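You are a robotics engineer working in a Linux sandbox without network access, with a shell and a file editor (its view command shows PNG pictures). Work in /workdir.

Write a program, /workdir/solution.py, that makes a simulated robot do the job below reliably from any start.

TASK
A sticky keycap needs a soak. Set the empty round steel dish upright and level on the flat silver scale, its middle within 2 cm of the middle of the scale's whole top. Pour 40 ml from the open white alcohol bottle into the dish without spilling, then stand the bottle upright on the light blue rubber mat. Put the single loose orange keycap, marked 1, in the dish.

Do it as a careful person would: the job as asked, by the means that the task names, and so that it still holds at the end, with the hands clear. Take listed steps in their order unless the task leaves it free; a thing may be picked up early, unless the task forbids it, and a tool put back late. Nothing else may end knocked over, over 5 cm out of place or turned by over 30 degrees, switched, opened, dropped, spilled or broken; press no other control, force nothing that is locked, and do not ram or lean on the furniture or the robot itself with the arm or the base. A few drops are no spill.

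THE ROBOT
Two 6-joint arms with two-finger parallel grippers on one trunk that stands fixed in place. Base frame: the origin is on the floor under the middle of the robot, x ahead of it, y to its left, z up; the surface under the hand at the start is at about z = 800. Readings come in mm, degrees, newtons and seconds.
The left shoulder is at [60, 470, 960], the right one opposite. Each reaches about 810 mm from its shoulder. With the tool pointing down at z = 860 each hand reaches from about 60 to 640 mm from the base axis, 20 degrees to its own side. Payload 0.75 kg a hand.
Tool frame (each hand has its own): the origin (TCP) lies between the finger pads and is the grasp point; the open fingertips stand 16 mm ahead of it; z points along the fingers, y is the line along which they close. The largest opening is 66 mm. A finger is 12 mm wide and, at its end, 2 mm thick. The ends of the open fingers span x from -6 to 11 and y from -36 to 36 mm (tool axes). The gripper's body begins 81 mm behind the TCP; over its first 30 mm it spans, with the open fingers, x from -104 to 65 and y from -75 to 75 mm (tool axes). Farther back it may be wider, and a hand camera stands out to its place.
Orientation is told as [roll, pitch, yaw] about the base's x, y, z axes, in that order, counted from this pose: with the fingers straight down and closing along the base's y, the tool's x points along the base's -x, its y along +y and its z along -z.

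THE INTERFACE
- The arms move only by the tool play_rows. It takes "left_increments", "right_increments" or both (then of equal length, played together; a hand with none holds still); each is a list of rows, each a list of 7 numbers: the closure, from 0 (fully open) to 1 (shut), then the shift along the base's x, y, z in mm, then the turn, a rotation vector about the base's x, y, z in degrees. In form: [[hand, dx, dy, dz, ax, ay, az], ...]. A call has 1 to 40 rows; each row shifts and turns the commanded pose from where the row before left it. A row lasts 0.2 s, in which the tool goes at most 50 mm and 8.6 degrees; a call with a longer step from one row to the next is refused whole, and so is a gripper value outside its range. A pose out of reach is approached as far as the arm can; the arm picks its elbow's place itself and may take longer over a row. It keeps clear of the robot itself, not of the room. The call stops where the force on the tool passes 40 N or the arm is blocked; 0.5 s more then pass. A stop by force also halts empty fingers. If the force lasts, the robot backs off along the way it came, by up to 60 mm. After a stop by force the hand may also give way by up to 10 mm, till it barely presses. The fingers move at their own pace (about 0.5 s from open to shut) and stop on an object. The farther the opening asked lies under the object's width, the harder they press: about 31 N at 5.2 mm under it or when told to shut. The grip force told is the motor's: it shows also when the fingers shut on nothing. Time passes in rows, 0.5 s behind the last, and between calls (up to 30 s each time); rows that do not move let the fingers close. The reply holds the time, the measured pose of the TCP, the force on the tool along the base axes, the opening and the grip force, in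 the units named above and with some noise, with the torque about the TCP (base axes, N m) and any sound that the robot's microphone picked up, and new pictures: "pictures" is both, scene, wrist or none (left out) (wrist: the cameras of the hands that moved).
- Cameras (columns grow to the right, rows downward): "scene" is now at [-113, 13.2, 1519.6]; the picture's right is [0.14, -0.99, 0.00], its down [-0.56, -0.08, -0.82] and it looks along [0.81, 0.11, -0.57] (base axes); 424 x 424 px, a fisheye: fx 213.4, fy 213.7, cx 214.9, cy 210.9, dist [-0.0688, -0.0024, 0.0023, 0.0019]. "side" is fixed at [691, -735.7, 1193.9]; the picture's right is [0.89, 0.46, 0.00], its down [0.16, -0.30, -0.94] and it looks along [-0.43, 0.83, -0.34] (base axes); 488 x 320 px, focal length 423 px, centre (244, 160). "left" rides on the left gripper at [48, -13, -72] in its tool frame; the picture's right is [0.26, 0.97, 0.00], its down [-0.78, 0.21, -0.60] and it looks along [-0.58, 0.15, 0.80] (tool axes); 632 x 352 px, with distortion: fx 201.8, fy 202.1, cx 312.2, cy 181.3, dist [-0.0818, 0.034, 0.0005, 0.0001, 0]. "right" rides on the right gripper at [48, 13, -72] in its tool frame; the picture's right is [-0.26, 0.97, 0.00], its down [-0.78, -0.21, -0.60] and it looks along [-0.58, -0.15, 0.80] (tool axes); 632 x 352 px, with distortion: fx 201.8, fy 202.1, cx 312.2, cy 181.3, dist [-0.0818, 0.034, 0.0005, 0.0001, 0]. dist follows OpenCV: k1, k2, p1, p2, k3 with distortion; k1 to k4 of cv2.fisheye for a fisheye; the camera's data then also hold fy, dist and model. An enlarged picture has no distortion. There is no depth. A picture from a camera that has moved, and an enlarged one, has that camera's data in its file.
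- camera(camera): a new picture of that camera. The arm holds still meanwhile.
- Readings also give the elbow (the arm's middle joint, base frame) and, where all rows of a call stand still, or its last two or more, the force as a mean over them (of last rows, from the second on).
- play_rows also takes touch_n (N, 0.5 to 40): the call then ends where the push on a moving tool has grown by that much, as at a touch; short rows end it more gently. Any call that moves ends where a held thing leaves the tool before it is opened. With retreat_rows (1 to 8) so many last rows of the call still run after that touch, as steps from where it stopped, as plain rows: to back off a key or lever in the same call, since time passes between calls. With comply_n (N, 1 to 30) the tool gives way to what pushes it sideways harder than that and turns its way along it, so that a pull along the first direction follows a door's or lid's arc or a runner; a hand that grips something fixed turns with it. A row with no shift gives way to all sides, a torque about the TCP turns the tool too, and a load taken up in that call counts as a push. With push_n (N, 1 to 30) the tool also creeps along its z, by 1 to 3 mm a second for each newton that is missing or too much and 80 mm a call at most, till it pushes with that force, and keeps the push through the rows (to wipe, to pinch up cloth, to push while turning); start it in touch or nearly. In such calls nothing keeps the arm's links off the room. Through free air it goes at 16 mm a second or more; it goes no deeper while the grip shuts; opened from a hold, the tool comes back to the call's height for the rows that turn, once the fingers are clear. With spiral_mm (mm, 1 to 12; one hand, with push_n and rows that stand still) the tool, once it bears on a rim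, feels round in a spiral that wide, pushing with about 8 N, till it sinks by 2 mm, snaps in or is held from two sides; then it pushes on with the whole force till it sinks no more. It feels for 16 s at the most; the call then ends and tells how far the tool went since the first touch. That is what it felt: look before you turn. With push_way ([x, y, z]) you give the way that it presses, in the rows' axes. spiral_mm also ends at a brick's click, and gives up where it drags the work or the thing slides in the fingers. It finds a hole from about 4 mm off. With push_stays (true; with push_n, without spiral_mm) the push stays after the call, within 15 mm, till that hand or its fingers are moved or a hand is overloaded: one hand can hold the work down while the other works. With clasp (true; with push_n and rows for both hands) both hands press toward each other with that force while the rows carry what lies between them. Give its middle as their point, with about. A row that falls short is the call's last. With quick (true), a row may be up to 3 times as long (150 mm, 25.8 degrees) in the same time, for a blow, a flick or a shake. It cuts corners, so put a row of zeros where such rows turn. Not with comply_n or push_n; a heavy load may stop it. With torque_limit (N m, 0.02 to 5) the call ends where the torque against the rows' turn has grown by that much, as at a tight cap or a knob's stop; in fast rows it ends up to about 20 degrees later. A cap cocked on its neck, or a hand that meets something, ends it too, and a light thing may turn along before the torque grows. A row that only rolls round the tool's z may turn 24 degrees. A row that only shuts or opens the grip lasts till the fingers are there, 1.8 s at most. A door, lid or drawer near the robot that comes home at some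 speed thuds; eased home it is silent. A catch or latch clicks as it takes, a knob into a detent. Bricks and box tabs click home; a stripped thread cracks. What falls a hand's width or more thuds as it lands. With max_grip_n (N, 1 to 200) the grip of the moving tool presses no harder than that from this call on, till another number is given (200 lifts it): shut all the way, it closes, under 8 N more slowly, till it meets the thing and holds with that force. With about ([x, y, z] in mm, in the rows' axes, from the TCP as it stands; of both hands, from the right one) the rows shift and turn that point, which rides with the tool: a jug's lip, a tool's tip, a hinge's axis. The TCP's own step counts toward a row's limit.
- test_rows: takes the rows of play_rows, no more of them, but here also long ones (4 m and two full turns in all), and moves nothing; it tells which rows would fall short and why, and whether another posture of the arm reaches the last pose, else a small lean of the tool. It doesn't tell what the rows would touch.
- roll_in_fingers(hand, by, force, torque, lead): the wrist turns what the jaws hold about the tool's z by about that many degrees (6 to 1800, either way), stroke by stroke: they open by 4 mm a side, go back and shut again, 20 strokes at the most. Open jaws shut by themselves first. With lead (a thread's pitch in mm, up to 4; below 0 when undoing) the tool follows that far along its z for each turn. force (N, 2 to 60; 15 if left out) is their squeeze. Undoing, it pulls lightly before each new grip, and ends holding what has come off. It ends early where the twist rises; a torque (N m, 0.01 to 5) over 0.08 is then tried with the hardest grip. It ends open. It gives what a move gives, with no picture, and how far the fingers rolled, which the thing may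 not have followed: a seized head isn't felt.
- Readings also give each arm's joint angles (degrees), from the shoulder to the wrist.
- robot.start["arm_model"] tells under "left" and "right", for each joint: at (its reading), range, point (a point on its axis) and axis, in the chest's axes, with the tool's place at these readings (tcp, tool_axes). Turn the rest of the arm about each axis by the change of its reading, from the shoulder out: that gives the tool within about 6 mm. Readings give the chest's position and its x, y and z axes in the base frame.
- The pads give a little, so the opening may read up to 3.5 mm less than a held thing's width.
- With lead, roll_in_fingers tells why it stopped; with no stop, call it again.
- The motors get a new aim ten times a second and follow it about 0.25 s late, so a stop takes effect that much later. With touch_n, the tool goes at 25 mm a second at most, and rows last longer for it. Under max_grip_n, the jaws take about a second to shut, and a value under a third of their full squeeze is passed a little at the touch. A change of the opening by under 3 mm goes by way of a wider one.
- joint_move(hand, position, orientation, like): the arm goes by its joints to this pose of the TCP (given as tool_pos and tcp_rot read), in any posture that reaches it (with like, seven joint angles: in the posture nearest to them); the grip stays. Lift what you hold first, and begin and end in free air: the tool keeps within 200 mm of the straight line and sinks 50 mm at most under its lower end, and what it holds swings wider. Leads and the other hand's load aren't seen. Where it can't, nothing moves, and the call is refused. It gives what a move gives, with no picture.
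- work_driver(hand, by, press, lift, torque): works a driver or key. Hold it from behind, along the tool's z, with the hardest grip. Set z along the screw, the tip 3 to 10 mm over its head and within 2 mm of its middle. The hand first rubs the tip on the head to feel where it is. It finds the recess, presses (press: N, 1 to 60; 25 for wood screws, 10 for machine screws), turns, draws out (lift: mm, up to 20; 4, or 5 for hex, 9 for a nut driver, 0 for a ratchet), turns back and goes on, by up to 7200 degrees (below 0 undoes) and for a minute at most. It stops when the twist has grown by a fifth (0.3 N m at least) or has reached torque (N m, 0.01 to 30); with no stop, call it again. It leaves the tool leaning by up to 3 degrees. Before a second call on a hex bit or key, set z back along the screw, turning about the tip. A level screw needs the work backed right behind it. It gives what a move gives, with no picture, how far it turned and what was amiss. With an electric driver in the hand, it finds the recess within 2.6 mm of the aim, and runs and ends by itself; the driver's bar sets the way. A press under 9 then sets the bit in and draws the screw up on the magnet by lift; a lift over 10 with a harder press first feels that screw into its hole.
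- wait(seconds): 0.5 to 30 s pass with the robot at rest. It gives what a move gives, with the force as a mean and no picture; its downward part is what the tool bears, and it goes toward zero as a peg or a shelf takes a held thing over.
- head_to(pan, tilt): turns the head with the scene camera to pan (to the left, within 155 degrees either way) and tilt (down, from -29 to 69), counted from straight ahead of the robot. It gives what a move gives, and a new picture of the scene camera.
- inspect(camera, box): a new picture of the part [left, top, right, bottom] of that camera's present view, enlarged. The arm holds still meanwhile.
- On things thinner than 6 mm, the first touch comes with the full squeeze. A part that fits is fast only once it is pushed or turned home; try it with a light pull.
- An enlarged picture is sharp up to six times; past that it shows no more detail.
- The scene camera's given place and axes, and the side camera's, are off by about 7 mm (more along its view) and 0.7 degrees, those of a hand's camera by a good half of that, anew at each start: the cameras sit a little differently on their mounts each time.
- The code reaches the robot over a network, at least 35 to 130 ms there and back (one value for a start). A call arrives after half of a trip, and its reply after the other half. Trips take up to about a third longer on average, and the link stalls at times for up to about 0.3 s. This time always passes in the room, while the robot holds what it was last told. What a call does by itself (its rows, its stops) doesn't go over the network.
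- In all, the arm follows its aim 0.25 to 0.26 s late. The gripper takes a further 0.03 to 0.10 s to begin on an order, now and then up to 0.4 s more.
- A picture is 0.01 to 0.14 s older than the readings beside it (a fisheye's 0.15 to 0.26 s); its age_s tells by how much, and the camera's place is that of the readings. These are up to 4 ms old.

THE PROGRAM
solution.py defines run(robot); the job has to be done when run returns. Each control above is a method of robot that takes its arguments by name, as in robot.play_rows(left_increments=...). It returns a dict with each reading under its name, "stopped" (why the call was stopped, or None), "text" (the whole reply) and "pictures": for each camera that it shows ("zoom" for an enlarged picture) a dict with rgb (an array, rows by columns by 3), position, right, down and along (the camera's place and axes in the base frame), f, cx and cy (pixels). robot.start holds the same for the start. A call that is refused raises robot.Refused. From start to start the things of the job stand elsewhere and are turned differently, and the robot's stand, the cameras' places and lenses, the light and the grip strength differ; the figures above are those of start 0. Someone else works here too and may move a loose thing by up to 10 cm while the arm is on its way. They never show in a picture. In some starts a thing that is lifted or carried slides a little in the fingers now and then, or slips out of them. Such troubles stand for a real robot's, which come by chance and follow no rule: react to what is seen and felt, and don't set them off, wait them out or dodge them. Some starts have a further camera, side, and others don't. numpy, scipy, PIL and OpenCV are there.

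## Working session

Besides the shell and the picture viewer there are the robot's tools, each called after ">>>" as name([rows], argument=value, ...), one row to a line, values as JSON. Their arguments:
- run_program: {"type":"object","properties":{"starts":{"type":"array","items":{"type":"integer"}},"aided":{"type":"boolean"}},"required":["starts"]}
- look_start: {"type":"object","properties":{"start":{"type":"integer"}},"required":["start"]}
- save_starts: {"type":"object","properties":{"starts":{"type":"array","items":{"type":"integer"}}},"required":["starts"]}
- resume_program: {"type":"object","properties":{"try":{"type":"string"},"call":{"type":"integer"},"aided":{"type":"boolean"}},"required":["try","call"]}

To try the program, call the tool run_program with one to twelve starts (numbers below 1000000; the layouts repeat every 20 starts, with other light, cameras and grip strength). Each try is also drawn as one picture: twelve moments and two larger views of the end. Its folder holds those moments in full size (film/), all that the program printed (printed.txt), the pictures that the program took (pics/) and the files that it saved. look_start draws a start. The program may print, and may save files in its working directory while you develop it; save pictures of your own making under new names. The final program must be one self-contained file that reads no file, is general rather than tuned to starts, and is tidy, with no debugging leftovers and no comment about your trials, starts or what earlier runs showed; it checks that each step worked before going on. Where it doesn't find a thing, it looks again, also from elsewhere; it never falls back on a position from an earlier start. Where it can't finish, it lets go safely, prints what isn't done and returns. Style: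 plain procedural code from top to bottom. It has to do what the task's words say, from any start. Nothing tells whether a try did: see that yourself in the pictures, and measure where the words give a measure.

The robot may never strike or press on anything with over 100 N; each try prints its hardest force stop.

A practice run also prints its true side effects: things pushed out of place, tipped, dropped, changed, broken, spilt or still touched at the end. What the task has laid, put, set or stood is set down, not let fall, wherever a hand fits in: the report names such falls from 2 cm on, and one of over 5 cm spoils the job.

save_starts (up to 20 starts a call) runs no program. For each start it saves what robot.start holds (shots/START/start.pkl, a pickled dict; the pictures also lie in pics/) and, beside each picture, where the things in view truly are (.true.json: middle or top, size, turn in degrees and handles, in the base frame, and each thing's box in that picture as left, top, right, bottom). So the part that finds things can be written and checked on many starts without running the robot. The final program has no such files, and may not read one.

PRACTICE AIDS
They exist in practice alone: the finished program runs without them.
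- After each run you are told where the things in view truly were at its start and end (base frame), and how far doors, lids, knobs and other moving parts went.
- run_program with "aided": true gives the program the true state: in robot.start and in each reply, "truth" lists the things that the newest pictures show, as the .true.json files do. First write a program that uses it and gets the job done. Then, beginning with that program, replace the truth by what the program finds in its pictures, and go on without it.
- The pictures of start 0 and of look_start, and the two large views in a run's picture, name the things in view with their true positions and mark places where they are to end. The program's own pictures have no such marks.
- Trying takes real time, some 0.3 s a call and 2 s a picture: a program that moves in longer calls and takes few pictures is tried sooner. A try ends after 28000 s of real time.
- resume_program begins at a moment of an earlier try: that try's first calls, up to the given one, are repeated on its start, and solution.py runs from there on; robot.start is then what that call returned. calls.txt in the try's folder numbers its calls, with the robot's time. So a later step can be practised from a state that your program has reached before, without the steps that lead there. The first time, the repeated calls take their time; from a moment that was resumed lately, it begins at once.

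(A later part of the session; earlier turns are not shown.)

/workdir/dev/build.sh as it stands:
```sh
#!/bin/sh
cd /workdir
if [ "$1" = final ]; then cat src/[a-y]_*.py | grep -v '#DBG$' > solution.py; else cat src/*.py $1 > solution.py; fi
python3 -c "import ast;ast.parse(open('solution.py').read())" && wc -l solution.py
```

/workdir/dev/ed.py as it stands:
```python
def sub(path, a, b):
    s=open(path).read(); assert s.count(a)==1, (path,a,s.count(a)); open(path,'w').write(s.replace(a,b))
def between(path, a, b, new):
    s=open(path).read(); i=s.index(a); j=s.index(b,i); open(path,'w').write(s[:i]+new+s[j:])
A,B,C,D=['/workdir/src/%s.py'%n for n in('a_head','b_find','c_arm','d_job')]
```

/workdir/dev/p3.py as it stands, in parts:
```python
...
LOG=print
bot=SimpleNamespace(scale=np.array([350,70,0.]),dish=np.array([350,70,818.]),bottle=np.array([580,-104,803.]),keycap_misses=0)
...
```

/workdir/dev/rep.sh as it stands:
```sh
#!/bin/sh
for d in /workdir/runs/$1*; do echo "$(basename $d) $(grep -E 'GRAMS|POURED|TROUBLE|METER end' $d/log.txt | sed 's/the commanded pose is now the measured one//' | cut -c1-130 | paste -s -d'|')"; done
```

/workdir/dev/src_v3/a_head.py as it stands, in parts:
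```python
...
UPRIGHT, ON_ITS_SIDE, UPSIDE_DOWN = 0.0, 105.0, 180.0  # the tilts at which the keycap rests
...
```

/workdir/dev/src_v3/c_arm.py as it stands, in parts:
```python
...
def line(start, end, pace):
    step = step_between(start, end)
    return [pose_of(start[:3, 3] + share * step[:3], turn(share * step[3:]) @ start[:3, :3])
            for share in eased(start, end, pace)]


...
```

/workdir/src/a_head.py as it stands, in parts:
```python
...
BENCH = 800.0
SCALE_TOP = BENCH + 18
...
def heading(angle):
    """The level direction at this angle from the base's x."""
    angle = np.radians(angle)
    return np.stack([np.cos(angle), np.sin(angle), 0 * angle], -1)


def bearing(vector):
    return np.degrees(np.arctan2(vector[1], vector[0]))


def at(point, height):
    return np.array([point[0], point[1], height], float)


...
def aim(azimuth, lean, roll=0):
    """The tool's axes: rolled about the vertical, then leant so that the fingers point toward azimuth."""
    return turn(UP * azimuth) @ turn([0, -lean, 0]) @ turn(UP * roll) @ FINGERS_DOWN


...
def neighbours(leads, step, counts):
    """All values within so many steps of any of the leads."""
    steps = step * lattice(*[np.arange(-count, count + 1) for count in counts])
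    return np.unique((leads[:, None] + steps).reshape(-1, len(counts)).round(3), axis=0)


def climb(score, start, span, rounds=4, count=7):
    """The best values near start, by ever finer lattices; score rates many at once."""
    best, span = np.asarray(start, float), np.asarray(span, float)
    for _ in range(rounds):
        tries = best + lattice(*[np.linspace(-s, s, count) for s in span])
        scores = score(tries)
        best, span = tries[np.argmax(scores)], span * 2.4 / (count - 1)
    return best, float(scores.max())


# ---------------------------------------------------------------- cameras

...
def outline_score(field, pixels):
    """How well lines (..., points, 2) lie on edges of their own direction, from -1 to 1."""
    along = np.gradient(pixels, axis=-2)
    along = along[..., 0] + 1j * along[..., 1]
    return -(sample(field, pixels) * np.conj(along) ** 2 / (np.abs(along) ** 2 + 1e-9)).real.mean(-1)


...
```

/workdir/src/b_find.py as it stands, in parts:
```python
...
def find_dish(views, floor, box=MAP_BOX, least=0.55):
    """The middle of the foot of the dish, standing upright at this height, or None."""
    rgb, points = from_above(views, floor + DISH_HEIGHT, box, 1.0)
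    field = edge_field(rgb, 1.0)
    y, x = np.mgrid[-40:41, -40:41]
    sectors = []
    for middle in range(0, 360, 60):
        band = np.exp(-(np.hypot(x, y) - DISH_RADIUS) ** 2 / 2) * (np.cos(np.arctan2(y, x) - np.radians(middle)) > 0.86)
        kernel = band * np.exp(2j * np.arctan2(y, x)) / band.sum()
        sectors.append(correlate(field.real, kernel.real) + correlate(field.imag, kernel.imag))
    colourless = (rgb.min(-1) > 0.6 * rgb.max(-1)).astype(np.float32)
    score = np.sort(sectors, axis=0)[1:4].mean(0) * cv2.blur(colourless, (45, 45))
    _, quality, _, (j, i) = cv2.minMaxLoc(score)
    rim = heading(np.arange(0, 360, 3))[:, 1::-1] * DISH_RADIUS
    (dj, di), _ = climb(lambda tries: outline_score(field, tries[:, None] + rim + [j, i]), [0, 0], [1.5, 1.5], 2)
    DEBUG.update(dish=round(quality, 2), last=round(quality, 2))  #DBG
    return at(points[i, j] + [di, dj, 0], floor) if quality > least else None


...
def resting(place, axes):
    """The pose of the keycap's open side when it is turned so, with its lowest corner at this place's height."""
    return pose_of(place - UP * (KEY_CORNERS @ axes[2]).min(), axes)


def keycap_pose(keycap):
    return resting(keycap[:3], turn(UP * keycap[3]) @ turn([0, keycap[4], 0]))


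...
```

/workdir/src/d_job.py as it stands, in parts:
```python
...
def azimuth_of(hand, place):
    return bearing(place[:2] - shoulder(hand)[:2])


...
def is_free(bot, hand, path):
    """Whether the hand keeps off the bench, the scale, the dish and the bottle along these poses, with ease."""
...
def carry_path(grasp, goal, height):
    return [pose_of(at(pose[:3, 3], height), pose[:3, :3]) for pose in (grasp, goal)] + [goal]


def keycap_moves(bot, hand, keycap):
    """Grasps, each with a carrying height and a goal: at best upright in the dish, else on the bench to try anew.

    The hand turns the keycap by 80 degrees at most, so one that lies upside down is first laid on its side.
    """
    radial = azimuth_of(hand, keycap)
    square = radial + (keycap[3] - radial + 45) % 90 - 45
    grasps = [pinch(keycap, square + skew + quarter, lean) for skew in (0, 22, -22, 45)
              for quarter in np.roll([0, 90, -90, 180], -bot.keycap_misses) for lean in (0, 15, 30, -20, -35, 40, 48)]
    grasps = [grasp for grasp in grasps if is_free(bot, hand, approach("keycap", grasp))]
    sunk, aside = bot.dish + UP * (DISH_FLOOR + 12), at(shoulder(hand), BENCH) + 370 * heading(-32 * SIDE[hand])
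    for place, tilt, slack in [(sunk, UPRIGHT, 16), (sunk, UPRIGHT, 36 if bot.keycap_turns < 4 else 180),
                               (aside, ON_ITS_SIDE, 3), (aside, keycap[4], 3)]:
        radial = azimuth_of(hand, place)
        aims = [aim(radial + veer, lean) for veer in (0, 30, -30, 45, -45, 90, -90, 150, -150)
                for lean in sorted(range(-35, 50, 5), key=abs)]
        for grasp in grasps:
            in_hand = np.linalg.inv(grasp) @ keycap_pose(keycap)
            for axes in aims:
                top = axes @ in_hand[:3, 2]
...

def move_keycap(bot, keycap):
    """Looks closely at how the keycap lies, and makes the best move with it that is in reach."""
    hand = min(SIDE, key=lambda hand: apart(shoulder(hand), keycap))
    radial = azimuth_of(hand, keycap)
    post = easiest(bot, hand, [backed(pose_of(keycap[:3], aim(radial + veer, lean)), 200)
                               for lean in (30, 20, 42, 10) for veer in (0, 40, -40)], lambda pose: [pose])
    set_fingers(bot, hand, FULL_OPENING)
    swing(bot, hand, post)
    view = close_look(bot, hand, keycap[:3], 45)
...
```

```bash
cd /workdir; cat > dev/e.py <<'E'
exec(open('/workdir/dev/ed.py').read())
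between(A,'def climb(','# ---------------------------------------------------------------- cameras','')
sub(B,'''    (dj, di), _ = climb(lambda tries: outline_score(field, tries[:, None] + rim + [j, i]), [0, 0], [1.5, 1.5], 2)
''','''    tries = neighbours(np.zeros((1, 2)), 0.25, [8, 8])
    dj, di = tries[outline_score(field, tries[:, None] + rim + [j, i]).argmax()]
''')
between(D,'    for place, tilt, slack in [(sunk','def move_keycap','''    goals = [(sunk, UPRIGHT, slack) for slack in (6, 21, 36 if bot.keycap_turns < 4 else 180)]
    goals += [(aside, ON_ITS_SIDE, 3), (aside, keycap[4], 3)]
    for (place, tilt, slack), veer, grasp in itertools.product(goals, (0, 30, -30, 45, -45, 90, -90), grasps):
        in_hand, radial = np.linalg.inv(grasp) @ keycap_pose(keycap), azimuth_of(hand, place)
        for lean in sorted(range(-35, 50, 5), key=abs):
            axes = aim(radial + veer, lean)
            top = axes @ in_hand[:3, 2]
            if abs(bearing([top[2], np.hypot(top[0], top[1])]) - tilt) > slack:
                continue
            if tilt == ON_ITS_SIDE and top @ heading(radial) < 0.6:
                continue
            goal = resting(place + 14 * at(axes[:, 2], 0), axes @ in_hand[:3, :3]) @ np.linalg.inv(in_hand)
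            for height in (SCALE_TOP + 70, BENCH + 170):
                path = carry_path(grasp, goal, height)
                if is_free(bot, hand, path + line(*path[:2], 80)):
                    LOG("plan", place, tilt, "grasp", bearing(-grasp[:3, 0]), np.degrees(np.arcsin(-grasp[2, 0])), "goal", bearing(-goal[:3, 0]), np.degrees(np.arcsin(-goal[2, 0])), height, len(grasps))  #DBG
                    yield grasp, height, goal


''')
E
python3 dev/e.py; cat dev/p3.py
```

```text
exec(open('/workdir/dev/k.py').read())
LOG=print
bot=SimpleNamespace(scale=np.array([350,70,0.]),dish=np.array([350,70,818.]),bottle=np.array([580,-104,803.]),keycap_misses=0)
for k in [(330,-200,800,0,0),(330,-200,800,0,180),(374,-274,800,2,105),(374,-274,800,32,105),(374,-274,800,62,105),(450,-58,800,42,180),(450,-58,800,170,105),(492,48,803,-14,180),(468,0,800,50,105),(620,0,803,20,180),(540,-104,803,30,0),(355,75,821,20,180),(365,60,821,20,105),(300,20,818,20,180),(250,-400,800,10,0)]:
    k=np.array(k,float); hand=min(SIDE,key=lambda h:apart(shoulder(h),k)); t=time.time()
    print(k,hand,end=' '); m=next(keycap_moves(bot,hand,k),None); print('      ',m is not None,'%.1fs'%(time.time()-t))
```

```bash
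cd /workdir; sed -i 's/keycap_misses=0)/keycap_misses=0,keycap_turns=0)/; s/for k in \[/for k in [(330,-150,800,0,0),(370,-250,800,0,0),(400,-250,800,30,0),(300,-300,800,45,0),(330,-70,800,10,0),/' dev/p3.py; python3 dev/p3.py | paste - - | cut -c1-200
```

```text
[ 330. -150.  800.    0.    0.] right plan [350.  70. 833.] 0.0 grasp 90.0 14.999999999999998 goal 61.76255446183274 14.999999999999998 888.0 94	       True 0.1s
[ 370. -250.  800.    0.    0.] right plan [350.  70. 833.] 0.0 grasp -0.0 14.999999999999998 goal 61.76255446183274 14.999999999999998 888.0 104	       True 0.1s
[ 400. -250.  800.   30.    0.] right plan [350.  70. 833.] 0.0 grasp 29.999999999999996 14.999999999999998 goal 61.76255446183274 14.999999999999998 888.0 98	       True 0.1s
[ 300. -300.  800.   45.    0.] right plan [350.  70. 833.] 0.0 grasp 45.0 14.999999999999998 goal 61.76255446183274 14.999999999999998 888.0 101	       True 0.1s
[330. -70. 800.  10.   0.] right plan [350.  70. 833.] 0.0 grasp 100.0 14.999999999999998 goal 61.76255446183274 14.999999999999998 888.0 77	       True 0.1s
[ 330. -200.  800.    0.    0.] right plan [350.  70. 833.] 0.0 grasp -0.0 14.999999999999998 goal 61.76255446183274 14.999999999999998 888.0 100	       True 0.1s
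[ 330. -200.  800.    0.  180.] right plan [ 373.8 -273.9  800. ] 105.0 grasp -0.0 -35.0 goal 62.0 39.99999999999999 888.0 100	       True 1.0s
[ 374. -274.  800.    2.  105.] right plan [350.  70. 833.] 0.0 grasp 2.0 -35.0 goal 61.76255446183274 35.00000000000001 888.0 102	       True 0.6s
[ 374. -274.  800.   32.  105.] right plan [350.  70. 833.] 0.0 grasp 32.0 -35.0 goal 61.76255446183274 35.0 888.0 100	       True 0.6s
[ 374. -274.  800.   62.  105.] right plan [350.  70. 833.] 0.0 grasp 62.0 -35.0 goal 61.76255446183274 35.0 888.0 102	       True 0.7s
[450. -58. 800.  42. 180.] right plan [ 373.8 -273.9  800. ] 105.0 grasp -138.00000000000003 -34.99999999999998 goal 62.0 39.999999999999986 888.0 41	       True 0.5s
[450. -58. 800. 170. 105.] right plan [ 373.8 -273.9  800. ] 105.0 grasp 170.0 -0.0 goal 32.0 -4.291968900247063e-16 888.0 45	       True 0.5s
[492.  48. 803. -14. 180.] left plan [373.8 273.9 800. ] 105.0 grasp 76.0 -35.0 goal -1.9999999999999996 39.99999999999999 888.0 28	       True 0.3s
[468.   0. 800.  50. 105.] left        False 0.0s	[620.   0. 803.  20. 180.] left plan [373.8 273.9 800. ] 180.0 grasp -48.00000000000001 48.00000000000001 goal -1.9999999999999973 44.999999999999986 
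       True 0.1s	[ 540. -104.  803.   30.    0.] right        False 0.0s
[355.  75. 821.  20. 180.] left plan [373.8 273.9 800. ] 180.0 grasp 20.0 14.999999999999998 goal -32.00000000000001 14.999999999999998 888.0 12	       True 0.2s
[365.  60. 821.  20. 105.] left        False 0.0s	[300.  20. 818.  20. 180.] left plan [373.8 273.9 800. ] 105.0 grasp -160.0 -35.0 goal -1.9999999999999996 39.999999999999986 888.0 54
       True 0.6s	[ 250. -400.  800.   10.    0.] right plan [350.  70. 833.] 0.0 grasp 10.0 14.999999999999998 goal 61.76255446183274 14.999999999999998 888.0 95
       True 0.1s	
```

```bash
cd /workdir; cat > dev/e.py <<'E'
exec(open('/workdir/dev/ed.py').read())
sub(D,"for lean in (0, 15, 30, -20, -35, 40, 48)]","for lean in (30, 15, 0, -20, -35, 40, 48)]")
sub(D,"sorted(range(-35, 50, 5), key=abs):","sorted(range(-35, 50, 5), key=lambda lean: abs(lean - 30)):")
E
python3 dev/e.py; python3 dev/p3.py | tr '\n' ' ' | sed 's/s \[/s\n[/g; s/\([0-9]\.[0-9]\)[0-9]*/\1/g; s/  */ /g' | cut -c1-200; dev/build.sh
```

```text
[ 330. -150. 800. 0. 0.] right plan [350. 70. 833.] 0.0 grasp 90.0 29.9 goal 61.7 29.9 888.0 94 True 0.1s
[ 370. -250. 800. 0. 0.] right plan [350. 70. 833.] 0.0 grasp -0.0 29.9 goal 61.7 29.9 888.0 104 True 0.1s
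[ 400. -250. 800. 30. 0.] right plan [350. 70. 833.] 0.0 grasp 29.9 14.9 goal 61.7 20.0 888.0 98 True 0.1s
[ 300. -300. 800. 45. 0.] right plan [350. 70. 833.] 0.0 grasp 44.9 29.9 goal 61.7 29.9 888.0 101 True 0.1s
[330. -70. 800. 10. 0.] right plan [350. 70. 833.] 0.0 grasp 100.0 29.9 goal 61.7 29.9 888.0 77 True 0.1s
[ 330. -200. 800. 0. 0.] right plan [350. 70. 833.] 0.0 grasp -0.0 29.9 goal 61.7 29.9 888.0 100 True 0.1s
[ 330. -200. 800. 0. 180.] right plan [ 373.8 -273.9 800. ] 105.0 grasp -0.0 -35.0 goal 62.0 39.9 888.0 100 True 1.0s
[ 374. -274. 800. 2. 105.] right plan [350. 70. 833.] 0.0 grasp 2.0 -35.0 goal 61.7 35.0 888.0 102 True 0.6s
[ 374. -274. 800. 32. 105.] right plan [350. 70. 833.] 0.0 grasp 32.0 -35.0 goal 61.7 35.0 888.0 100 True 0.6s
[ 374. -274. 800. 62. 105.] right plan [350. 70. 833.] 0.0 grasp 62.0 -35.0 goal 61.7 35.0 888.0 102 True 0.6s
[450. -58. 800. 42. 180.] right plan [ 373.8 -273.9 800. ] 105.0 grasp -138.0 -34.9 goal 62.0 39.9 888.0 41 True 0.4s
[450. -58. 800. 170. 105.] right plan [ 373.8 -273.9 800. ] 105.0 grasp 170.0 -0.0 goal 32.0 -4.2e-16 888.0 45 True 0.5s
[492. 48. 803. -14. 180.] left plan [373.8 273.9 800. ] 105.0 grasp 76.0 -35.0 goal -1.9 39.9 888.0 28 True 0.3s
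[468. 0. 800. 50. 105.] left False 0.0s
[620. 0. 803. 20. 180.] left plan [373.8 273.9 800. ] 180.0 grasp -48.0 48.0 goal -1.9 44.9 888.0 2 True 0.1s
[ 540. -104. 803. 30. 0.] right False 0.0s
[355. 75. 821. 20. 180.] left plan [373.8 273.9 800. ] 180.0 grasp 20.0 14.9 goal -32.0 14.9 888.0 12 True 0.2s
[365. 60. 821. 20. 105.] left False 0.0s
[300. 20. 818. 20. 180.] left plan [373.8 273.9 800. ] 105.0 grasp -160.0 -35.0 goal -1.9 39.9 888.0 54 True 0.6s
[ 250. -400. 800. 10. 0.] right plan [350. 70. 833.] 0.0 grasp 10.0 29.9 goal 61.7 29.9 888.0 95 True 0.1s 
1289 solution.py
```

>>> run_program(starts=[66,67,68,69,70,71,72,73,74,75,78,81])

```text
start 66: the program ran to its end; ended at 307 s after 289 calls; force stops 0; side effects: none; picture: runs/024_start66/film.png
truly, at the start (base frame, mm): rinsing dish middle [307.0, 303.0, 815.0], turned 34.0 degrees; parts scale pan top [368.0, 70.0, 818.0], turned -90.0 degrees; alcohol bottle middle [385.0, -172.0, 864.0], turned 26.0 degrees; silicone mat middle [590.0, 0.0, 801.0], turned -89.0 degrees; number keycap middle [330.0, -200.0, 804.0], turned -90.0 degrees; dish top [307.0, 303.0, 804.0], turned 34.0 degrees; parts scale tare button middle [264.0, 15.0, 819.0], slid to -0.0 (shut 0.0, open 2.0); parts scale middle [350.0, 70.0, 809.0], turned -90.0 degrees; board brush middle [515.0, -50.0, 807.0], turned -84.0 degrees; pair of tweezers middle [600.0, -213.0, 804.0], turned -6.0 degrees; leg middle [592.0, -217.0, 804.0], turned to -0.0 degrees (shut 0.0, open 4.0); green row board middle [590.0, 70.0, 805.0], turned -87.0 degrees
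truly, at the end (base frame, mm): rinsing dish middle [352.0, 69.0, 833.0], turned 11.0 degrees; parts scale pan top [368.0, 70.0, 818.0], turned -90.0 degrees; alcohol bottle middle [583.0, -102.0, 867.0], turned 12.0 degrees; silicone mat middle [590.0, 0.0, 801.0], turned -89.0 degrees; number keycap middle [356.0, 76.0, 826.0], turned -117.0 degrees; dish top [352.0, 69.0, 822.0], turned 11.0 degrees
truly, parts that move: parts scale tare button slides from 0 (shut) to 2 (open) mm: -0 at the start, -0 to -0 on the way, -0 at the end; leg turns from 0 (shut) to 4 (open) degrees: -0 at the start, -0 to -0 on the way, -0 at the end; solder spool turns from 0 (shut) to 360 (open) degrees: 0 at the start, 0 to 0 on the way, 0 at the end; reflow plate dial turns from 0 (shut) to 180 (open) degrees: 0 at the start, 0 to 0 on the way, 0 at the end
All is done.

start 67: the program ran to its end; ended at 1258 s after 738 calls; force stops 0; side effects: spilled 28 ml or g; something was spilt; picture: runs/024_start67/film.png
truly, at the start (base frame, mm): rinsing dish middle [340.0, 260.0, 815.0], turned -166.0 degrees; parts scale pan top [368.0, 20.0, 818.0], turned -90.0 degrees; alcohol bottle middle [264.0, -168.0, 864.0], turned -115.0 degrees; silicone mat middle [590.0, -50.0, 801.0], turned -89.0 degrees; number keycap middle [330.0, -250.0, 804.0], turned -90.0 degrees; dish top [340.0, 260.0, 804.0], turned -166.0 degrees; parts scale tare button middle [264.0, -35.0, 819.0], slid to -0.0 (shut 0.0, open 2.0); parts scale middle [350.0, 20.0, 809.0], turned -90.0 degrees; board brush middle [515.0, -100.0, 807.0], turned -84.0 degrees; pair of tweezers middle [600.0, -262.0, 804.0], turned -6.0 degrees; leg middle [592.0, -267.0, 804.0], turned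 to -0.0 degrees (shut 0.0, open 4.0); green row board middle [590.0, 20.0, 805.0], turned -87.0 degrees
truly, at the end (base frame, mm): rinsing dish middle [347.0, 20.0, 841.0], turned 155.0 degrees; parts scale pan top [368.0, 20.0, 818.0], turned -90.0 degrees; alcohol bottle middle [580.0, -154.0, 867.0], turned -145.0 degrees; silicone mat middle [590.0, -50.0, 801.0], turned -89.0 degrees; number keycap middle [353.0, 32.0, 822.0], turned -34.0 degrees; dish top [349.0, 23.0, 830.0], turned 155.0 degrees
truly, parts that move: parts scale tare button slides from 0 (shut) to 2 (open) mm: -0 at the start, -0 to -0 on the way, -0 at the end; leg turns from 0 (shut) to 4 (open) degrees: -0 at the start, -0 to -0 on the way, -0 at the end; solder spool turns from 0 (shut) to 360 (open) degrees: 0 at the start, 0 to 0 on the way, 0 at the end; reflow plate dial turns from 0 (shut) to 180 (open) degrees: 0 at the start, 0 to 0 on the way, 0 at the end
Trouble: the dish was not where it had been seen
Trouble: the bottle was not where it had been seen
Trouble: the keycap was not found
Trouble: the keycap was not found
Trouble: the keycap was not found
Trouble: the keycap was not found
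Trouble: the keycap was not found
Trouble: the keycap was not found
Trouble: the keycap was not found
Trouble: the keycap was not found
Trouble: the keycap was not found
Trouble: the keycap was not found
Not done: put the keycap in the dish

start 68: the program ran to its end; ended at 323 s after 298 calls; force stops 0; side effects: none; picture: runs/024_start68/film.png
truly, at the start (base frame, mm): rinsing dish middle [435.0, 409.0, 815.0], turned 39.0 degrees; parts scale pan top [368.0, 120.0, 818.0], turned -90.0 degrees; alcohol bottle middle [442.0, -128.0, 864.0], turned -7.0 degrees; silicone mat middle [590.0, 50.0, 801.0], turned -89.0 degrees; number keycap middle [330.0, -150.0, 804.0], turned -90.0 degrees; dish top [435.0, 409.0, 804.0], turned 39.0 degrees; parts scale middle [350.0, 120.0, 809.0], turned -90.0 degrees; parts scale tare button middle [264.0, 65.0, 819.0], slid to -0.0 (shut 0.0, open 2.0); board brush middle [515.0, 0.0, 807.0], turned -84.0 degrees; pair of tweezers middle [600.0, -162.0, 804.0], turned -6.0 degrees; green row board middle [590.0, 120.0, 805.0], turned -87.0 degrees; leg middle [592.0, -167.0, 804.0], turned to -0.0 degrees (shut 0.0, open 4.0); iron lead middle [677.0, 332.0, 807.0]; lid middle [630.0, 490.0, 808.0], turned -90.0 degrees; wrapped left keyboard case middle [594.0, -364.0, 827.0], turned -90.0 degrees
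truly, at the end (base frame, mm): rinsing dish middle [348.0, 120.0, 833.0], turned 0.0 degrees; parts scale pan top [368.0, 120.0, 818.0], turned -90.0 degrees; alcohol bottle middle [582.0, -53.0, 867.0], turned -14.0 degrees; silicone mat middle [590.0, 50.0, 801.0], turned -89.0 degrees; number keycap middle [349.0, 129.0, 826.0], turned -119.0 degrees; dish top [348.0, 120.0, 822.0], turned 0.0 degrees
truly, parts that move: parts scale tare button slides from 0 (shut) to 2 (open) mm: -0 at the start, -0 to -0 on the way, -0 at the end; leg turns from 0 (shut) to 4 (open) degrees: -0 at the start, -0 to -0 on the way, -0 at the end; solder spool turns from 0 (shut) to 360 (open) degrees: 0 at the start, 0 to 0 on the way, 0 at the end; reflow plate dial turns from 0 (shut) to 180 (open) degrees: 0 at the start, 0 to 0 on the way, 0 at the end
All is done.

start 69: the program ran to its end; ended at 1254 s after 579 calls; force stops 0; side effects: alcohol tipped; spilled 50 ml or g; something was spilt; picture: runs/024_start69/film.png
truly, at the start (base frame, mm): rinsing dish middle [359.0, 293.0, 815.0], turned -25.0 degrees; parts scale pan top [368.0, 20.0, 818.0], turned -90.0 degrees; alcohol bottle middle [248.0, -237.0, 864.0], turned 178.0 degrees; silicone mat middle [590.0, -50.0, 801.0], turned -89.0 degrees; number keycap middle [330.0, -250.0, 804.0], turned -90.0 degrees; dish top [359.0, 293.0, 804.0], turned -25.0 degrees; parts scale tare button middle [264.0, -35.0, 819.0], slid to -0.0 (shut 0.0, open 2.0); parts scale middle [350.0, 20.0, 809.0], turned -90.0 degrees; board brush middle [515.0, -100.0, 807.0], turned -84.0 degrees; green row board middle [590.0, 20.0, 805.0], turned -87.0 degrees; pair of tweezers middle [600.0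, -262.0, 804.0], turned -6.0 degrees; leg middle [592.0, -267.0, 804.0], turned to -0.0 degrees (shut 0.0, open 4.0); iron lead middle [677.0, 232.0, 807.0]; lid middle [630.0, 390.0, 808.0], turned -90.0 degrees
truly, at the end (base frame, mm): rinsing dish middle [347.0, 20.0, 833.0], turned -63.0 degrees; parts scale pan top [368.0, 20.0, 818.0], turned -90.0 degrees; alcohol bottle middle [469.0, -78.0, 825.0], turned 144.0 degrees; silicone mat middle [590.0, -50.0, 801.0], turned -89.0 degrees; number keycap middle [330.0, -250.0, 804.0], turned -90.0 degrees; dish top [347.0, 20.0, 822.0], turned -63.0 degrees
truly, parts that move: parts scale tare button slides from 0 (shut) to 2 (open) mm: -0 at the start, -0 to -0 on the way, -0 at the end; leg turns from 0 (shut) to 4 (open) degrees: -0 at the start, -0 to -0 on the way, -0 at the end; solder spool turns from 0 (shut) to 360 (open) degrees: 0 at the start, 0 to 0 on the way, 0 at the end
Trouble: the dish was not where it had been seen
Trouble: the held bottle was not seen
Trouble: the bottle was not found
Trouble: the bottle was not found
Trouble: the bottle was not found
Trouble: the bottle was not found
Trouble: the bottle was not found
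Trouble: the bottle was not found
Trouble: the bottle was not found
Trouble: the bottle was not found
Trouble: the bottle was not found
Trouble: the bottle was not found
Trouble: the bottle was not found
Trouble: the bottle was not found
Trouble: the bottle was not found
Not done: pour 40 ml; stand the bottle on the mat; put the keycap in the dish

start 70: the program ran to its end; ended at 566 s after 463 calls; force stops 0; side effects: none; picture: runs/024_start70/film.png
truly, at the start (base frame, mm): rinsing dish middle [282.0, 368.0, 815.0], turned -96.0 degrees; parts scale pan top [368.0, 70.0, 818.0], turned -90.0 degrees; alcohol bottle middle [240.0, -73.0, 864.0], turned 52.0 degrees; silicone mat middle [590.0, 0.0, 801.0], turned -89.0 degrees; number keycap middle [330.0, -200.0, 804.0], turned -90.0 degrees; dish top [282.0, 368.0, 804.0], turned -96.0 degrees; parts scale tare button middle [264.0, 15.0, 819.0], slid to -0.0 (shut 0.0, open 2.0); parts scale middle [350.0, 70.0, 809.0], turned -90.0 degrees; board brush middle [515.0, -50.0, 807.0], turned -84.0 degrees; green row board middle [590.0, 70.0, 805.0], turned -87.0 degrees; pair of tweezers middle [600.0, -212.0, 804.0], turned -6.0 degrees; leg middle [592.0, -217.0, 804.0], turned to -0.0 degrees (shut 0.0, open 4.0)
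truly, at the end (base frame, mm): rinsing dish middle [346.0, 66.0, 833.0], turned -118.0 degrees; parts scale pan top [368.0, 70.0, 818.0], turned -90.0 degrees; alcohol bottle middle [581.0, -101.0, 867.0], turned 14.0 degrees; silicone mat middle [590.0, 0.0, 801.0], turned -89.0 degrees; number keycap middle [350.0, 63.0, 826.0], turned -136.0 degrees; dish top [346.0, 66.0, 822.0], turned -118.0 degrees
truly, parts that move: parts scale tare button slides from 0 (shut) to 2 (open) mm: -0 at the start, -0 to -0 on the way, -0 at the end; leg turns from 0 (shut) to 4 (open) degrees: -0 at the start, -0 to -0 on the way, -0 at the end; solder spool turns from 0 (shut) to 360 (open) degrees: 0 at the start, 0 to 0 on the way, 0 at the end; reflow plate dial turns from 0 (shut) to 180 (open) degrees: 0 at the start, 0 to 0 on the way, 0 at the end
Trouble: the dish was not where it had been seen
Trouble: the right arm was stopped: stopped in row 22 (right hand): the held thing left the tool; the commanded pose is now the measured one
All is done.

start 71: the program ran to its end; ended at 301 s after 276 calls; force stops 0; side effects: none; picture: runs/024_start71/film.png
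truly, at the start (base frame, mm): rinsing dish middle [256.0, 267.0, 815.0], turned 69.0 degrees; parts scale pan top [368.0, 70.0, 818.0], turned -90.0 degrees; alcohol bottle middle [327.0, -253.0, 864.0], turned 97.0 degrees; silicone mat middle [590.0, 0.0, 801.0], turned -89.0 degrees; number keycap middle [330.0, -200.0, 804.0], turned -90.0 degrees; dish top [256.0, 267.0, 804.0], turned 69.0 degrees; parts scale middle [350.0, 70.0, 809.0], turned -90.0 degrees; parts scale tare button middle [264.0, 15.0, 819.0], slid to -0.0 (shut 0.0, open 2.0); board brush middle [515.0, -50.0, 807.0], turned -84.0 degrees; green row board middle [590.0, 70.0, 805.0], turned -87.0 degrees; pair of tweezers middle [600.0, -212.0, 804.0], turned -6.0 degrees; leg middle [592.0, -217.0, 804.0], turned to -0.0 degrees (shut 0.0, open 4.0); iron lead middle [677.0, 282.0, 807.0]; lid middle [630.0, 440.0, 808.0], turned -90.0 degrees
truly, at the end (base frame, mm): rinsing dish middle [349.0, 67.0, 833.0], turned 89.0 degrees; parts scale pan top [368.0, 70.0, 818.0], turned -90.0 degrees; alcohol bottle middle [582.0, -104.0, 867.0], turned 89.0 degrees; silicone mat middle [590.0, 0.0, 801.0], turned -89.0 degrees; dish top [349.0, 67.0, 822.0], turned 89.0 degrees
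truly, parts that move: parts scale tare button slides from 0 (shut) to 2 (open) mm: -0 at the start, -0 to -0 on the way, -0 at the end; leg turns from 0 (shut) to 4 (open) degrees: -0 at the start, -0 to -0 on the way, -0 at the end; solder spool turns from 0 (shut) to 360 (open) degrees: 0 at the start, 0 to 0 on the way, 0 at the end; reflow plate switch turns from -12 (shut) to 12 (open) degrees: -12 at the start, -12 to -12 on the way, -12 at the end; reflow plate dial turns from 0 (shut) to 180 (open) degrees: 0 at the start, 0 to 0 on the way, 0 at the end
All is done.

start 72: the program ran to its end; ended at 329 s after 318 calls; force stops 0; side effects: none; picture: runs/024_start72/film.png
truly, at the start (base frame, mm): rinsing dish middle [446.0, 312.0, 815.0], turned 168.0 degrees; parts scale pan top [368.0, 70.0, 818.0], turned -90.0 degrees; alcohol bottle middle [314.0, -115.0, 864.0], turned 154.0 degrees; silicone mat middle [590.0, 0.0, 801.0], turned -89.0 degrees; number keycap middle [330.0, -200.0, 804.0], turned -90.0 degrees; dish top [446.0, 312.0, 804.0], turned 168.0 degrees; parts scale tare button middle [264.0, 15.0, 819.0], slid to -0.0 (shut 0.0, open 2.0); parts scale middle [350.0, 70.0, 809.0], turned -90.0 degrees; board brush middle [515.0, -50.0, 807.0], turned -84.0 degrees; green row board middle [590.0, 70.0, 805.0], turned -87.0 degrees; pair of tweezers middle [600.0, -213.0, 804.0], turned -6.0 degrees; leg middle [592.0, -217.0, 804.0], turned to -0.0 degrees (shut 0.0, open 4.0); iron lead middle [677.0, 282.0, 807.0]; lid middle [630.0, 440.0, 808.0], turned -90.0 degrees
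truly, at the end (base frame, mm): rinsing dish middle [347.0, 71.0, 833.0], turned 138.0 degrees; parts scale pan top [368.0, 70.0, 818.0], turned -90.0 degrees; alcohol bottle middle [578.0, -103.0, 867.0], turned 136.0 degrees; silicone mat middle [590.0, 0.0, 801.0], turned -89.0 degrees; number keycap middle [349.0, 76.0, 826.0], turned -117.0 degrees; dish top [347.0, 71.0, 822.0], turned 138.0 degrees
truly, parts that move: parts scale tare button slides from 0 (shut) to 2 (open) mm: -0 at the start, -0 to -0 on the way, -0 at the end; leg turns from 0 (shut) to 4 (open) degrees: -0 at the start, -0 to -0 on the way, -0 at the end; solder spool turns from 0 (shut) to 360 (open) degrees: 0 at the start, 0 to 0 on the way, 0 at the end; reflow plate dial turns from 0 (shut) to 180 (open) degrees: 0 at the start, 0 to 0 on the way, 0 at the end
All is done.

start 73: the program ran to its end; ended at 302 s after 284 calls; force stops 0; side effects: none; picture: runs/024_start73/film.png
truly, at the start (base frame, mm): rinsing dish middle [379.0, 323.0, 815.0], turned -83.0 degrees; parts scale pan top [368.0, 70.0, 818.0], turned -90.0 degrees; alcohol bottle middle [421.0, -86.0, 864.0], turned 31.0 degrees; silicone mat middle [590.0, 0.0, 801.0], turned -89.0 degrees; number keycap middle [330.0, -200.0, 804.0], turned -90.0 degrees; dish top [379.0, 323.0, 804.0], turned -83.0 degrees; parts scale tare button middle [264.0, 15.0, 819.0], slid to -0.0 (shut 0.0, open 2.0); parts scale middle [350.0, 70.0, 809.0], turned -90.0 degrees; board brush middle [515.0, -50.0, 807.0], turned -84.0 degrees; green row board middle [590.0, 70.0, 805.0], turned -87.0 degrees; pair of tweezers middle [600.0, -213.0, 804.0], turned -6.0 degrees; leg middle [592.0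, -217.0, 804.0], turned to -0.0 degrees (shut 0.0, open 4.0)
truly, at the end (base frame, mm): rinsing dish middle [348.0, 69.0, 833.0], turned -114.0 degrees; parts scale pan top [368.0, 70.0, 818.0], turned -90.0 degrees; alcohol bottle middle [599.0, -100.0, 867.0], turned 13.0 degrees; silicone mat middle [590.0, 0.0, 801.0], turned -89.0 degrees; number keycap middle [352.0, 75.0, 826.0], turned -28.0 degrees; dish top [348.0, 69.0, 822.0], turned -114.0 degrees
truly, parts that move: parts scale tare button slides from 0 (shut) to 2 (open) mm: -0 at the start, -0 to -0 on the way, -0 at the end; leg turns from 0 (shut) to 4 (open) degrees: -0 at the start, -0 to -0 on the way, -0 at the end; solder spool turns from 0 (shut) to 360 (open) degrees: 0 at the start, 0 to 0 on the way, 0 at the end; reflow plate switch turns from -12 (shut) to 12 (open) degrees: -12 at the start, -12 to -12 on the way, -12 at the end; reflow plate dial turns from 0 (shut) to 180 (open) degrees: 0 at the start, 0 to 0 on the way, 0 at the end
All is done.

start 74: the program ran to its end; ended at 1263 s after 579 calls; force stops 0; side effects: alcohol tipped; something was spilt; picture: runs/024_start74/film.png
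truly, at the start (base frame, mm): rinsing dish middle [482.0, 263.0, 815.0], turned 93.0 degrees; parts scale pan top [418.0, 20.0, 818.0], turned -90.0 degrees; alcohol bottle middle [468.0, -263.0, 864.0], turned -20.0 degrees; silicone mat middle [640.0, -50.0, 801.0], turned -89.0 degrees; number keycap middle [380.0, -250.0, 804.0], turned -90.0 degrees; dish top [482.0, 263.0, 804.0], turned 93.0 degrees; parts scale tare button middle [314.0, -35.0, 819.0], slid to -0.0 (shut 0.0, open 2.0); parts scale middle [400.0, 20.0, 809.0], turned -90.0 degrees; board brush middle [565.0, -100.0, 807.0], turned -84.0 degrees; green row board middle [640.0, 20.0, 805.0], turned -87.0 degrees; pair of tweezers middle [650.0, -262.0, 804.0], turned -6.0 degrees; leg middle [642.0, -267.0, 804.0], turned to -0.0 degrees (shut 0.0, open 4.0)
truly, at the end (base frame, mm): rinsing dish middle [397.0, 20.0, 833.0], turned 67.0 degrees; parts scale pan top [418.0, 20.0, 818.0], turned -90.0 degrees; alcohol bottle middle [465.0, -67.0, 843.0], turned 4.0 degrees; silicone mat middle [640.0, -50.0, 801.0], turned -89.0 degrees; number keycap middle [380.0, -250.0, 804.0], turned -90.0 degrees; dish top [397.0, 20.0, 822.0], turned 67.0 degrees
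truly, parts that move: parts scale tare button slides from 0 (shut) to 2 (open) mm: -0 at the start, -0 to -0 on the way, -0 at the end; leg turns from 0 (shut) to 4 (open) degrees: -0 at the start, -0 to -0 on the way, -0 at the end; solder spool turns from 0 (shut) to 360 (open) degrees: 0 at the start, 0 to 0 on the way, 0 at the end
Trouble: the held bottle was not seen
Trouble: the bottle was not found
Trouble: the bottle was not found
Trouble: the bottle was not found
Trouble: the bottle was not found
Trouble: the bottle was not found
Trouble: the bottle was not found
Trouble: the bottle was not found
Trouble: the bottle was not found
Trouble: the bottle was not found
Trouble: the bottle was not found
Trouble: the bottle was not found
Trouble: the bottle was not found
Trouble: the bottle was not found
Trouble: the bottle was not found
Not done: stand the bottle on the mat; put the keycap in the dish

start 75: the program ran to its end; ended at 322 s after 285 calls; force stops 0; side effects: none; picture: runs/024_start75/film.png
truly, at the start (base frame, mm): rinsing dish middle [391.0, 317.0, 815.0], turned 27.0 degrees; parts scale pan top [368.0, 70.0, 818.0], turned -90.0 degrees; alcohol bottle middle [434.0, -220.0, 864.0], turned 38.0 degrees; silicone mat middle [590.0, 0.0, 801.0], turned -89.0 degrees; number keycap middle [330.0, -200.0, 804.0], turned -90.0 degrees; dish top [391.0, 317.0, 804.0], turned 27.0 degrees; parts scale tare button middle [264.0, 15.0, 819.0], slid to -0.0 (shut 0.0, open 2.0); parts scale middle [350.0, 70.0, 809.0], turned -90.0 degrees; board brush middle [515.0, -50.0, 807.0], turned -84.0 degrees; pair of tweezers middle [600.0, -213.0, 804.0], turned -6.0 degrees; leg middle [592.0, -217.0, 804.0], turned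 to -0.0 degrees (shut 0.0, open 4.0); green row board middle [590.0, 70.0, 805.0], turned -87.0 degrees
truly, at the end (base frame, mm): rinsing dish middle [346.0, 69.0, 833.0], turned -8.0 degrees; parts scale pan top [368.0, 70.0, 818.0], turned -90.0 degrees; alcohol bottle middle [579.0, -102.0, 867.0], turned 34.0 degrees; silicone mat middle [590.0, 0.0, 801.0], turned -89.0 degrees; number keycap middle [349.0, 74.0, 826.0], turned -29.0 degrees; dish top [346.0, 69.0, 822.0], turned -8.0 degrees
truly, parts that move: parts scale tare button slides from 0 (shut) to 2 (open) mm: -0 at the start, -0 to -0 on the way, -0 at the end; leg turns from 0 (shut) to 4 (open) degrees: -0 at the start, -0 to -0 on the way, -0 at the end; solder spool turns from 0 (shut) to 360 (open) degrees: 0 at the start, 0 to 0 on the way, 0 at the end; reflow plate dial turns from 0 (shut) to 180 (open) degrees: 0 at the start, 0 to 0 on the way, 0 at the end
All is done.

start 78: the program ran to its end; ended at 360 s after 350 calls; force stops 0; side effects: none; picture: runs/024_start78/film.png
truly, at the start (base frame, mm): rinsing dish middle [267.0, 386.0, 815.0], turned 138.0 degrees; parts scale pan top [368.0, 120.0, 818.0], turned -90.0 degrees; alcohol bottle middle [252.0, -72.0, 864.0], turned 152.0 degrees; silicone mat middle [590.0, 50.0, 801.0], turned -89.0 degrees; number keycap middle [330.0, -150.0, 804.0], turned -90.0 degrees; dish top [267.0, 386.0, 804.0], turned 138.0 degrees; parts scale tare button middle [264.0, 65.0, 819.0], slid to -0.0 (shut 0.0, open 2.0); parts scale middle [350.0, 120.0, 809.0], turned -90.0 degrees; board brush middle [515.0, 0.0, 807.0], turned -84.0 degrees; green row board middle [590.0, 120.0, 805.0], turned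 -87.0 degrees; pair of tweezers middle [600.0, -163.0, 804.0], turned -6.0 degrees; leg middle [592.0, -167.0, 804.0], turned to -0.0 degrees (shut 0.0, open 4.0); solder wire dispenser middle [728.0, 80.0, 807.0], turned 82.0 degrees; led board middle [720.0, -140.0, 802.0], turned -95.0 degrees
truly, at the end (base frame, mm): rinsing dish middle [347.0, 120.0, 833.0], turned 124.0 degrees; parts scale pan top [368.0, 120.0, 818.0], turned -90.0 degrees; alcohol bottle middle [579.0, -55.0, 867.0], turned 120.0 degrees; silicone mat middle [590.0, 50.0, 801.0], turned -89.0 degrees; number keycap middle [348.0, 124.0, 826.0], turned -115.0 degrees; dish top [347.0, 120.0, 822.0], turned 124.0 degrees
truly, parts that move: parts scale tare button slides from 0 (shut) to 2 (open) mm: -0 at the start, -0 to -0 on the way, -0 at the end; leg turns from 0 (shut) to 4 (open) degrees: -0 at the start, -0 to -0 on the way, -0 at the end; solder spool turns from 0 (shut) to 360 (open) degrees: 0 at the start, 0 to 0 on the way, 0 at the end; reflow plate dial turns from 0 (shut) to 180 (open) degrees: 0 at the start, 0 to 0 on the way, 0 at the end
Trouble: the dish was not where it had been seen
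All is done.

start 81: the program ran to its end; ended at 377 s after 322 calls; force stops 0; side effects: none; picture: runs/024_start81/film.png
truly, at the start (base frame, mm): rinsing dish middle [251.0, 324.0, 815.0], turned 137.0 degrees; parts scale pan top [368.0, 120.0, 818.0], turned -90.0 degrees; alcohol bottle middle [260.0, -81.0, 864.0], turned -117.0 degrees; silicone mat middle [589.0, 18.0, 801.0], turned 88.0 degrees; number keycap middle [330.0, -150.0, 804.0], turned -90.0 degrees; dish top [251.0, 324.0, 804.0], turned 137.0 degrees; parts scale middle [350.0, 120.0, 809.0], turned -90.0 degrees; parts scale tare button middle [264.0, 65.0, 819.0], slid to -0.0 (shut 0.0, open 2.0); green row board middle [585.0, -52.0, 805.0], turned 90.0 degrees; pair of tweezers middle [600.0, -163.0, 804.0], turned -6.0 degrees; leg middle [592.0, -167.0, 804.0], turned to -0.0 degrees (shut 0.0, open 4.0); board brush middle [667.0, 63.0, 807.0], turned 93.0 degrees; iron lead middle [677.0, 332.0, 807.0]; led board middle [720.0, -140.0, 802.0], turned -95.0 degrees; lid middle [630.0, 490.0, 808.0], turned -90.0 degrees; solder wire dispenser middle [728.0, 80.0, 807.0], turned 82.0 degrees
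truly, at the end (base frame, mm): rinsing dish middle [348.0, 120.0, 833.0], turned 155.0 degrees; parts scale pan top [368.0, 120.0, 818.0], turned -90.0 degrees; alcohol bottle middle [647.0, -47.0, 867.0], turned -173.0 degrees; silicone mat middle [589.0, 18.0, 801.0], turned 88.0 degrees; number keycap middle [348.0, 130.0, 826.0], turned -117.0 degrees; dish top [348.0, 120.0, 822.0], turned 155.0 degrees
truly, parts that move: parts scale tare button slides from 0 (shut) to 2 (open) mm: -0 at the start, -0 to -0 on the way, -0 at the end; leg turns from 0 (shut) to 4 (open) degrees: -0 at the start, -0 to -0 on the way, -0 at the end; solder spool turns from 0 (shut) to 360 (open) degrees: 0 at the start, 0 to 0 on the way, 0 at the end; reflow plate switch turns from -12 (shut) to 12 (open) degrees: -12 at the start, -12 to -12 on the way, -12 at the end; reflow plate dial turns from 0 (shut) to 180 (open) degrees: 0 at the start, 0 to 0 on the way, 0 at the end
All is done.
```

```bash
cd /workdir; dev/rep.sh 024 | cut -c1-260; grep -nE 'take|TROUBLE|in hand|watch|spot|fingers|search' runs/024_start74/log.txt | head -50 | cut -c1-200
```

```text
024_start66 METER end [71, 72] 190.10|POURED 31|GRAMS 32 304.10
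024_start67 TROUBLE the dish was not where it had been seen|TROUBLE the bottle was not where it had been seen|METER end [68, 69, 69, 70, 70, 71, 71, 72] 276.50|POURED 32|TROUBLE the keycap was not found|TROUBLE the keycap was not found|TROUBLE the keycap was n
024_start68 METER end [70, 70, 70, 70, 70, 71, 71, 72] 196.20|POURED 31|GRAMS 32 319.50
024_start69 TROUBLE the dish was not where it had been seen|TROUBLE the held bottle was not seen|TROUBLE the bottle was not found|TROUBLE the bottle was not found|TROUBLE the bottle was not found|TROUBLE the bottle was not found|TROUBLE the bottle was not foun
024_start70 TROUBLE the dish was not where it had been seen|METER end [71, 72] 252.10|POURED 32|TROUBLE the right arm was stopped: stopped in row 22 (right hand): the held thing left the tool; |GRAMS 34 562.00
024_start71 METER end [71, 72] 177.40|POURED 31|GRAMS 32 297.60
024_start72 METER end [71, 72] 209.00|POURED 32|GRAMS 33 324.90
024_start73 METER end [70, 71, 71, 71, 71, 71, 71, 72] 179.60|POURED 30|GRAMS 32 298.80
024_start74 TROUBLE the held bottle was not seen|TROUBLE the bottle was not found|TROUBLE the bottle was not found|TROUBLE the bottle was not found|TROUBLE the bottle was not found|TROUBLE the bottle was not found|TROUBLE the bottle was not found|TROUBLE the b
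024_start75 METER end [68, 68, 69, 69, 70, 70, 71, 71, 72] 199.40|POURED 31|GRAMS 32 318.70
024_start78 TROUBLE the dish was not where it had been seen|METER end [71, 72] 237.90|POURED 33|GRAMS 34 355.80
024_start81 METER end [71, 72] 181.00|POURED 31|GRAMS 32 373.50
9:search dish [490.  258.8 800. ] None 0.82
10:left fingers 26 26.00 0.10
14:take dish 0 [490.  258.8 800. ] [487.5 257.2 800. ] 0.78
17:take dish 1 [487.5 257.2 800. ] [489.8 258.8 800. ] 0.62
21:take dish 2 [489.8 258.8 800. ] [489.2 258.8 800. ] 0.62
22:left fingers 0 2.80 32.80
35:left fingers 20 19.60 0.10
42:search dish [402.6  15.4 818. ] None 0.95
43:search bottle [ 472.1 -268.   800. ] None [0.76, 0.15, 0.12, 0.03, 0.21]
44:right fingers 66.00 66.10 0.10
48:take bottle 0 [ 472.1 -268.   800. ] [ 471.1 -267.5  800.5] 0.81
51:take bottle 1 [ 471.1 -267.5  800.5] [ 471.1 -268.   800.5] 0.79
54:take bottle 2 [ 471.1 -268.   800.5] [ 471.1 -268.5  800. ] 0.73
55:right fingers 0 45.40 32.90
56:in hand [ 9.1  0.5 65. ] -52.00 0.70 true None
58:in hand [ 9.5  0.  65.5] -52.50 0.70 true None
59:left fingers 66.00 66.10 0.00
64:in hand [-18.2  -1.5  50.3] -38.00 0.08 true None
66:watch [ 11.2 -18.8   2.1  -3.6   4.3  -0. ] 0.15 est [ 79.1 -76.3 921.9] 6.32 true None 0
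67:TROUBLE the held bottle was not seen
70:right fingers 66.00 66.10 0.00
75:search dish [402.1  16.4 818. ] None 0.91
76:left fingers 66.00 66.10 0.00
82:left fingers 66.00 66.10 0.00
88:left fingers 66.00 66.10 0.10
94:right fingers 66.00 66.10 0.00
100:right fingers 66.00 66.10 0.00
106:right fingers 66.00 66.10 0.10
112:TROUBLE the bottle was not found
118:search dish [402.1  16.4 818. ] None 0.91
119:left fingers 66.00 66.10 0.10
125:left fingers 66.00 66.10 0.10
131:left fingers 66.00 66.10 0.10
137:right fingers 66.00 66.10 0.10
143:right fingers 66.00 66.10 0.10
149:right fingers 66.00 66.10 0.20
155:TROUBLE the bottle was not found
161:search dish [402.1  16.4 818. ] None 0.91
162:left fingers 66.00 66.10 0.00
168:left fingers 66.00 66.10 0.00
174:left fingers 66.00 66.10 0.10
180:right fingers 66.00 66.10 0.10
186:right fingers 66.00 66.10 0.10
192:right fingers 66.00 66.10 0.10
198:TROUBLE the bottle was not found
204:search dish [402.1  16.4 818. ] None 0.91
205:left fingers 66.00 66.10 0.00
211:left fingers 66.00 66.10 0.00
217:left fingers 66.00 66.10 0.00
223:right fingers 66.00 66.10 0.10
```

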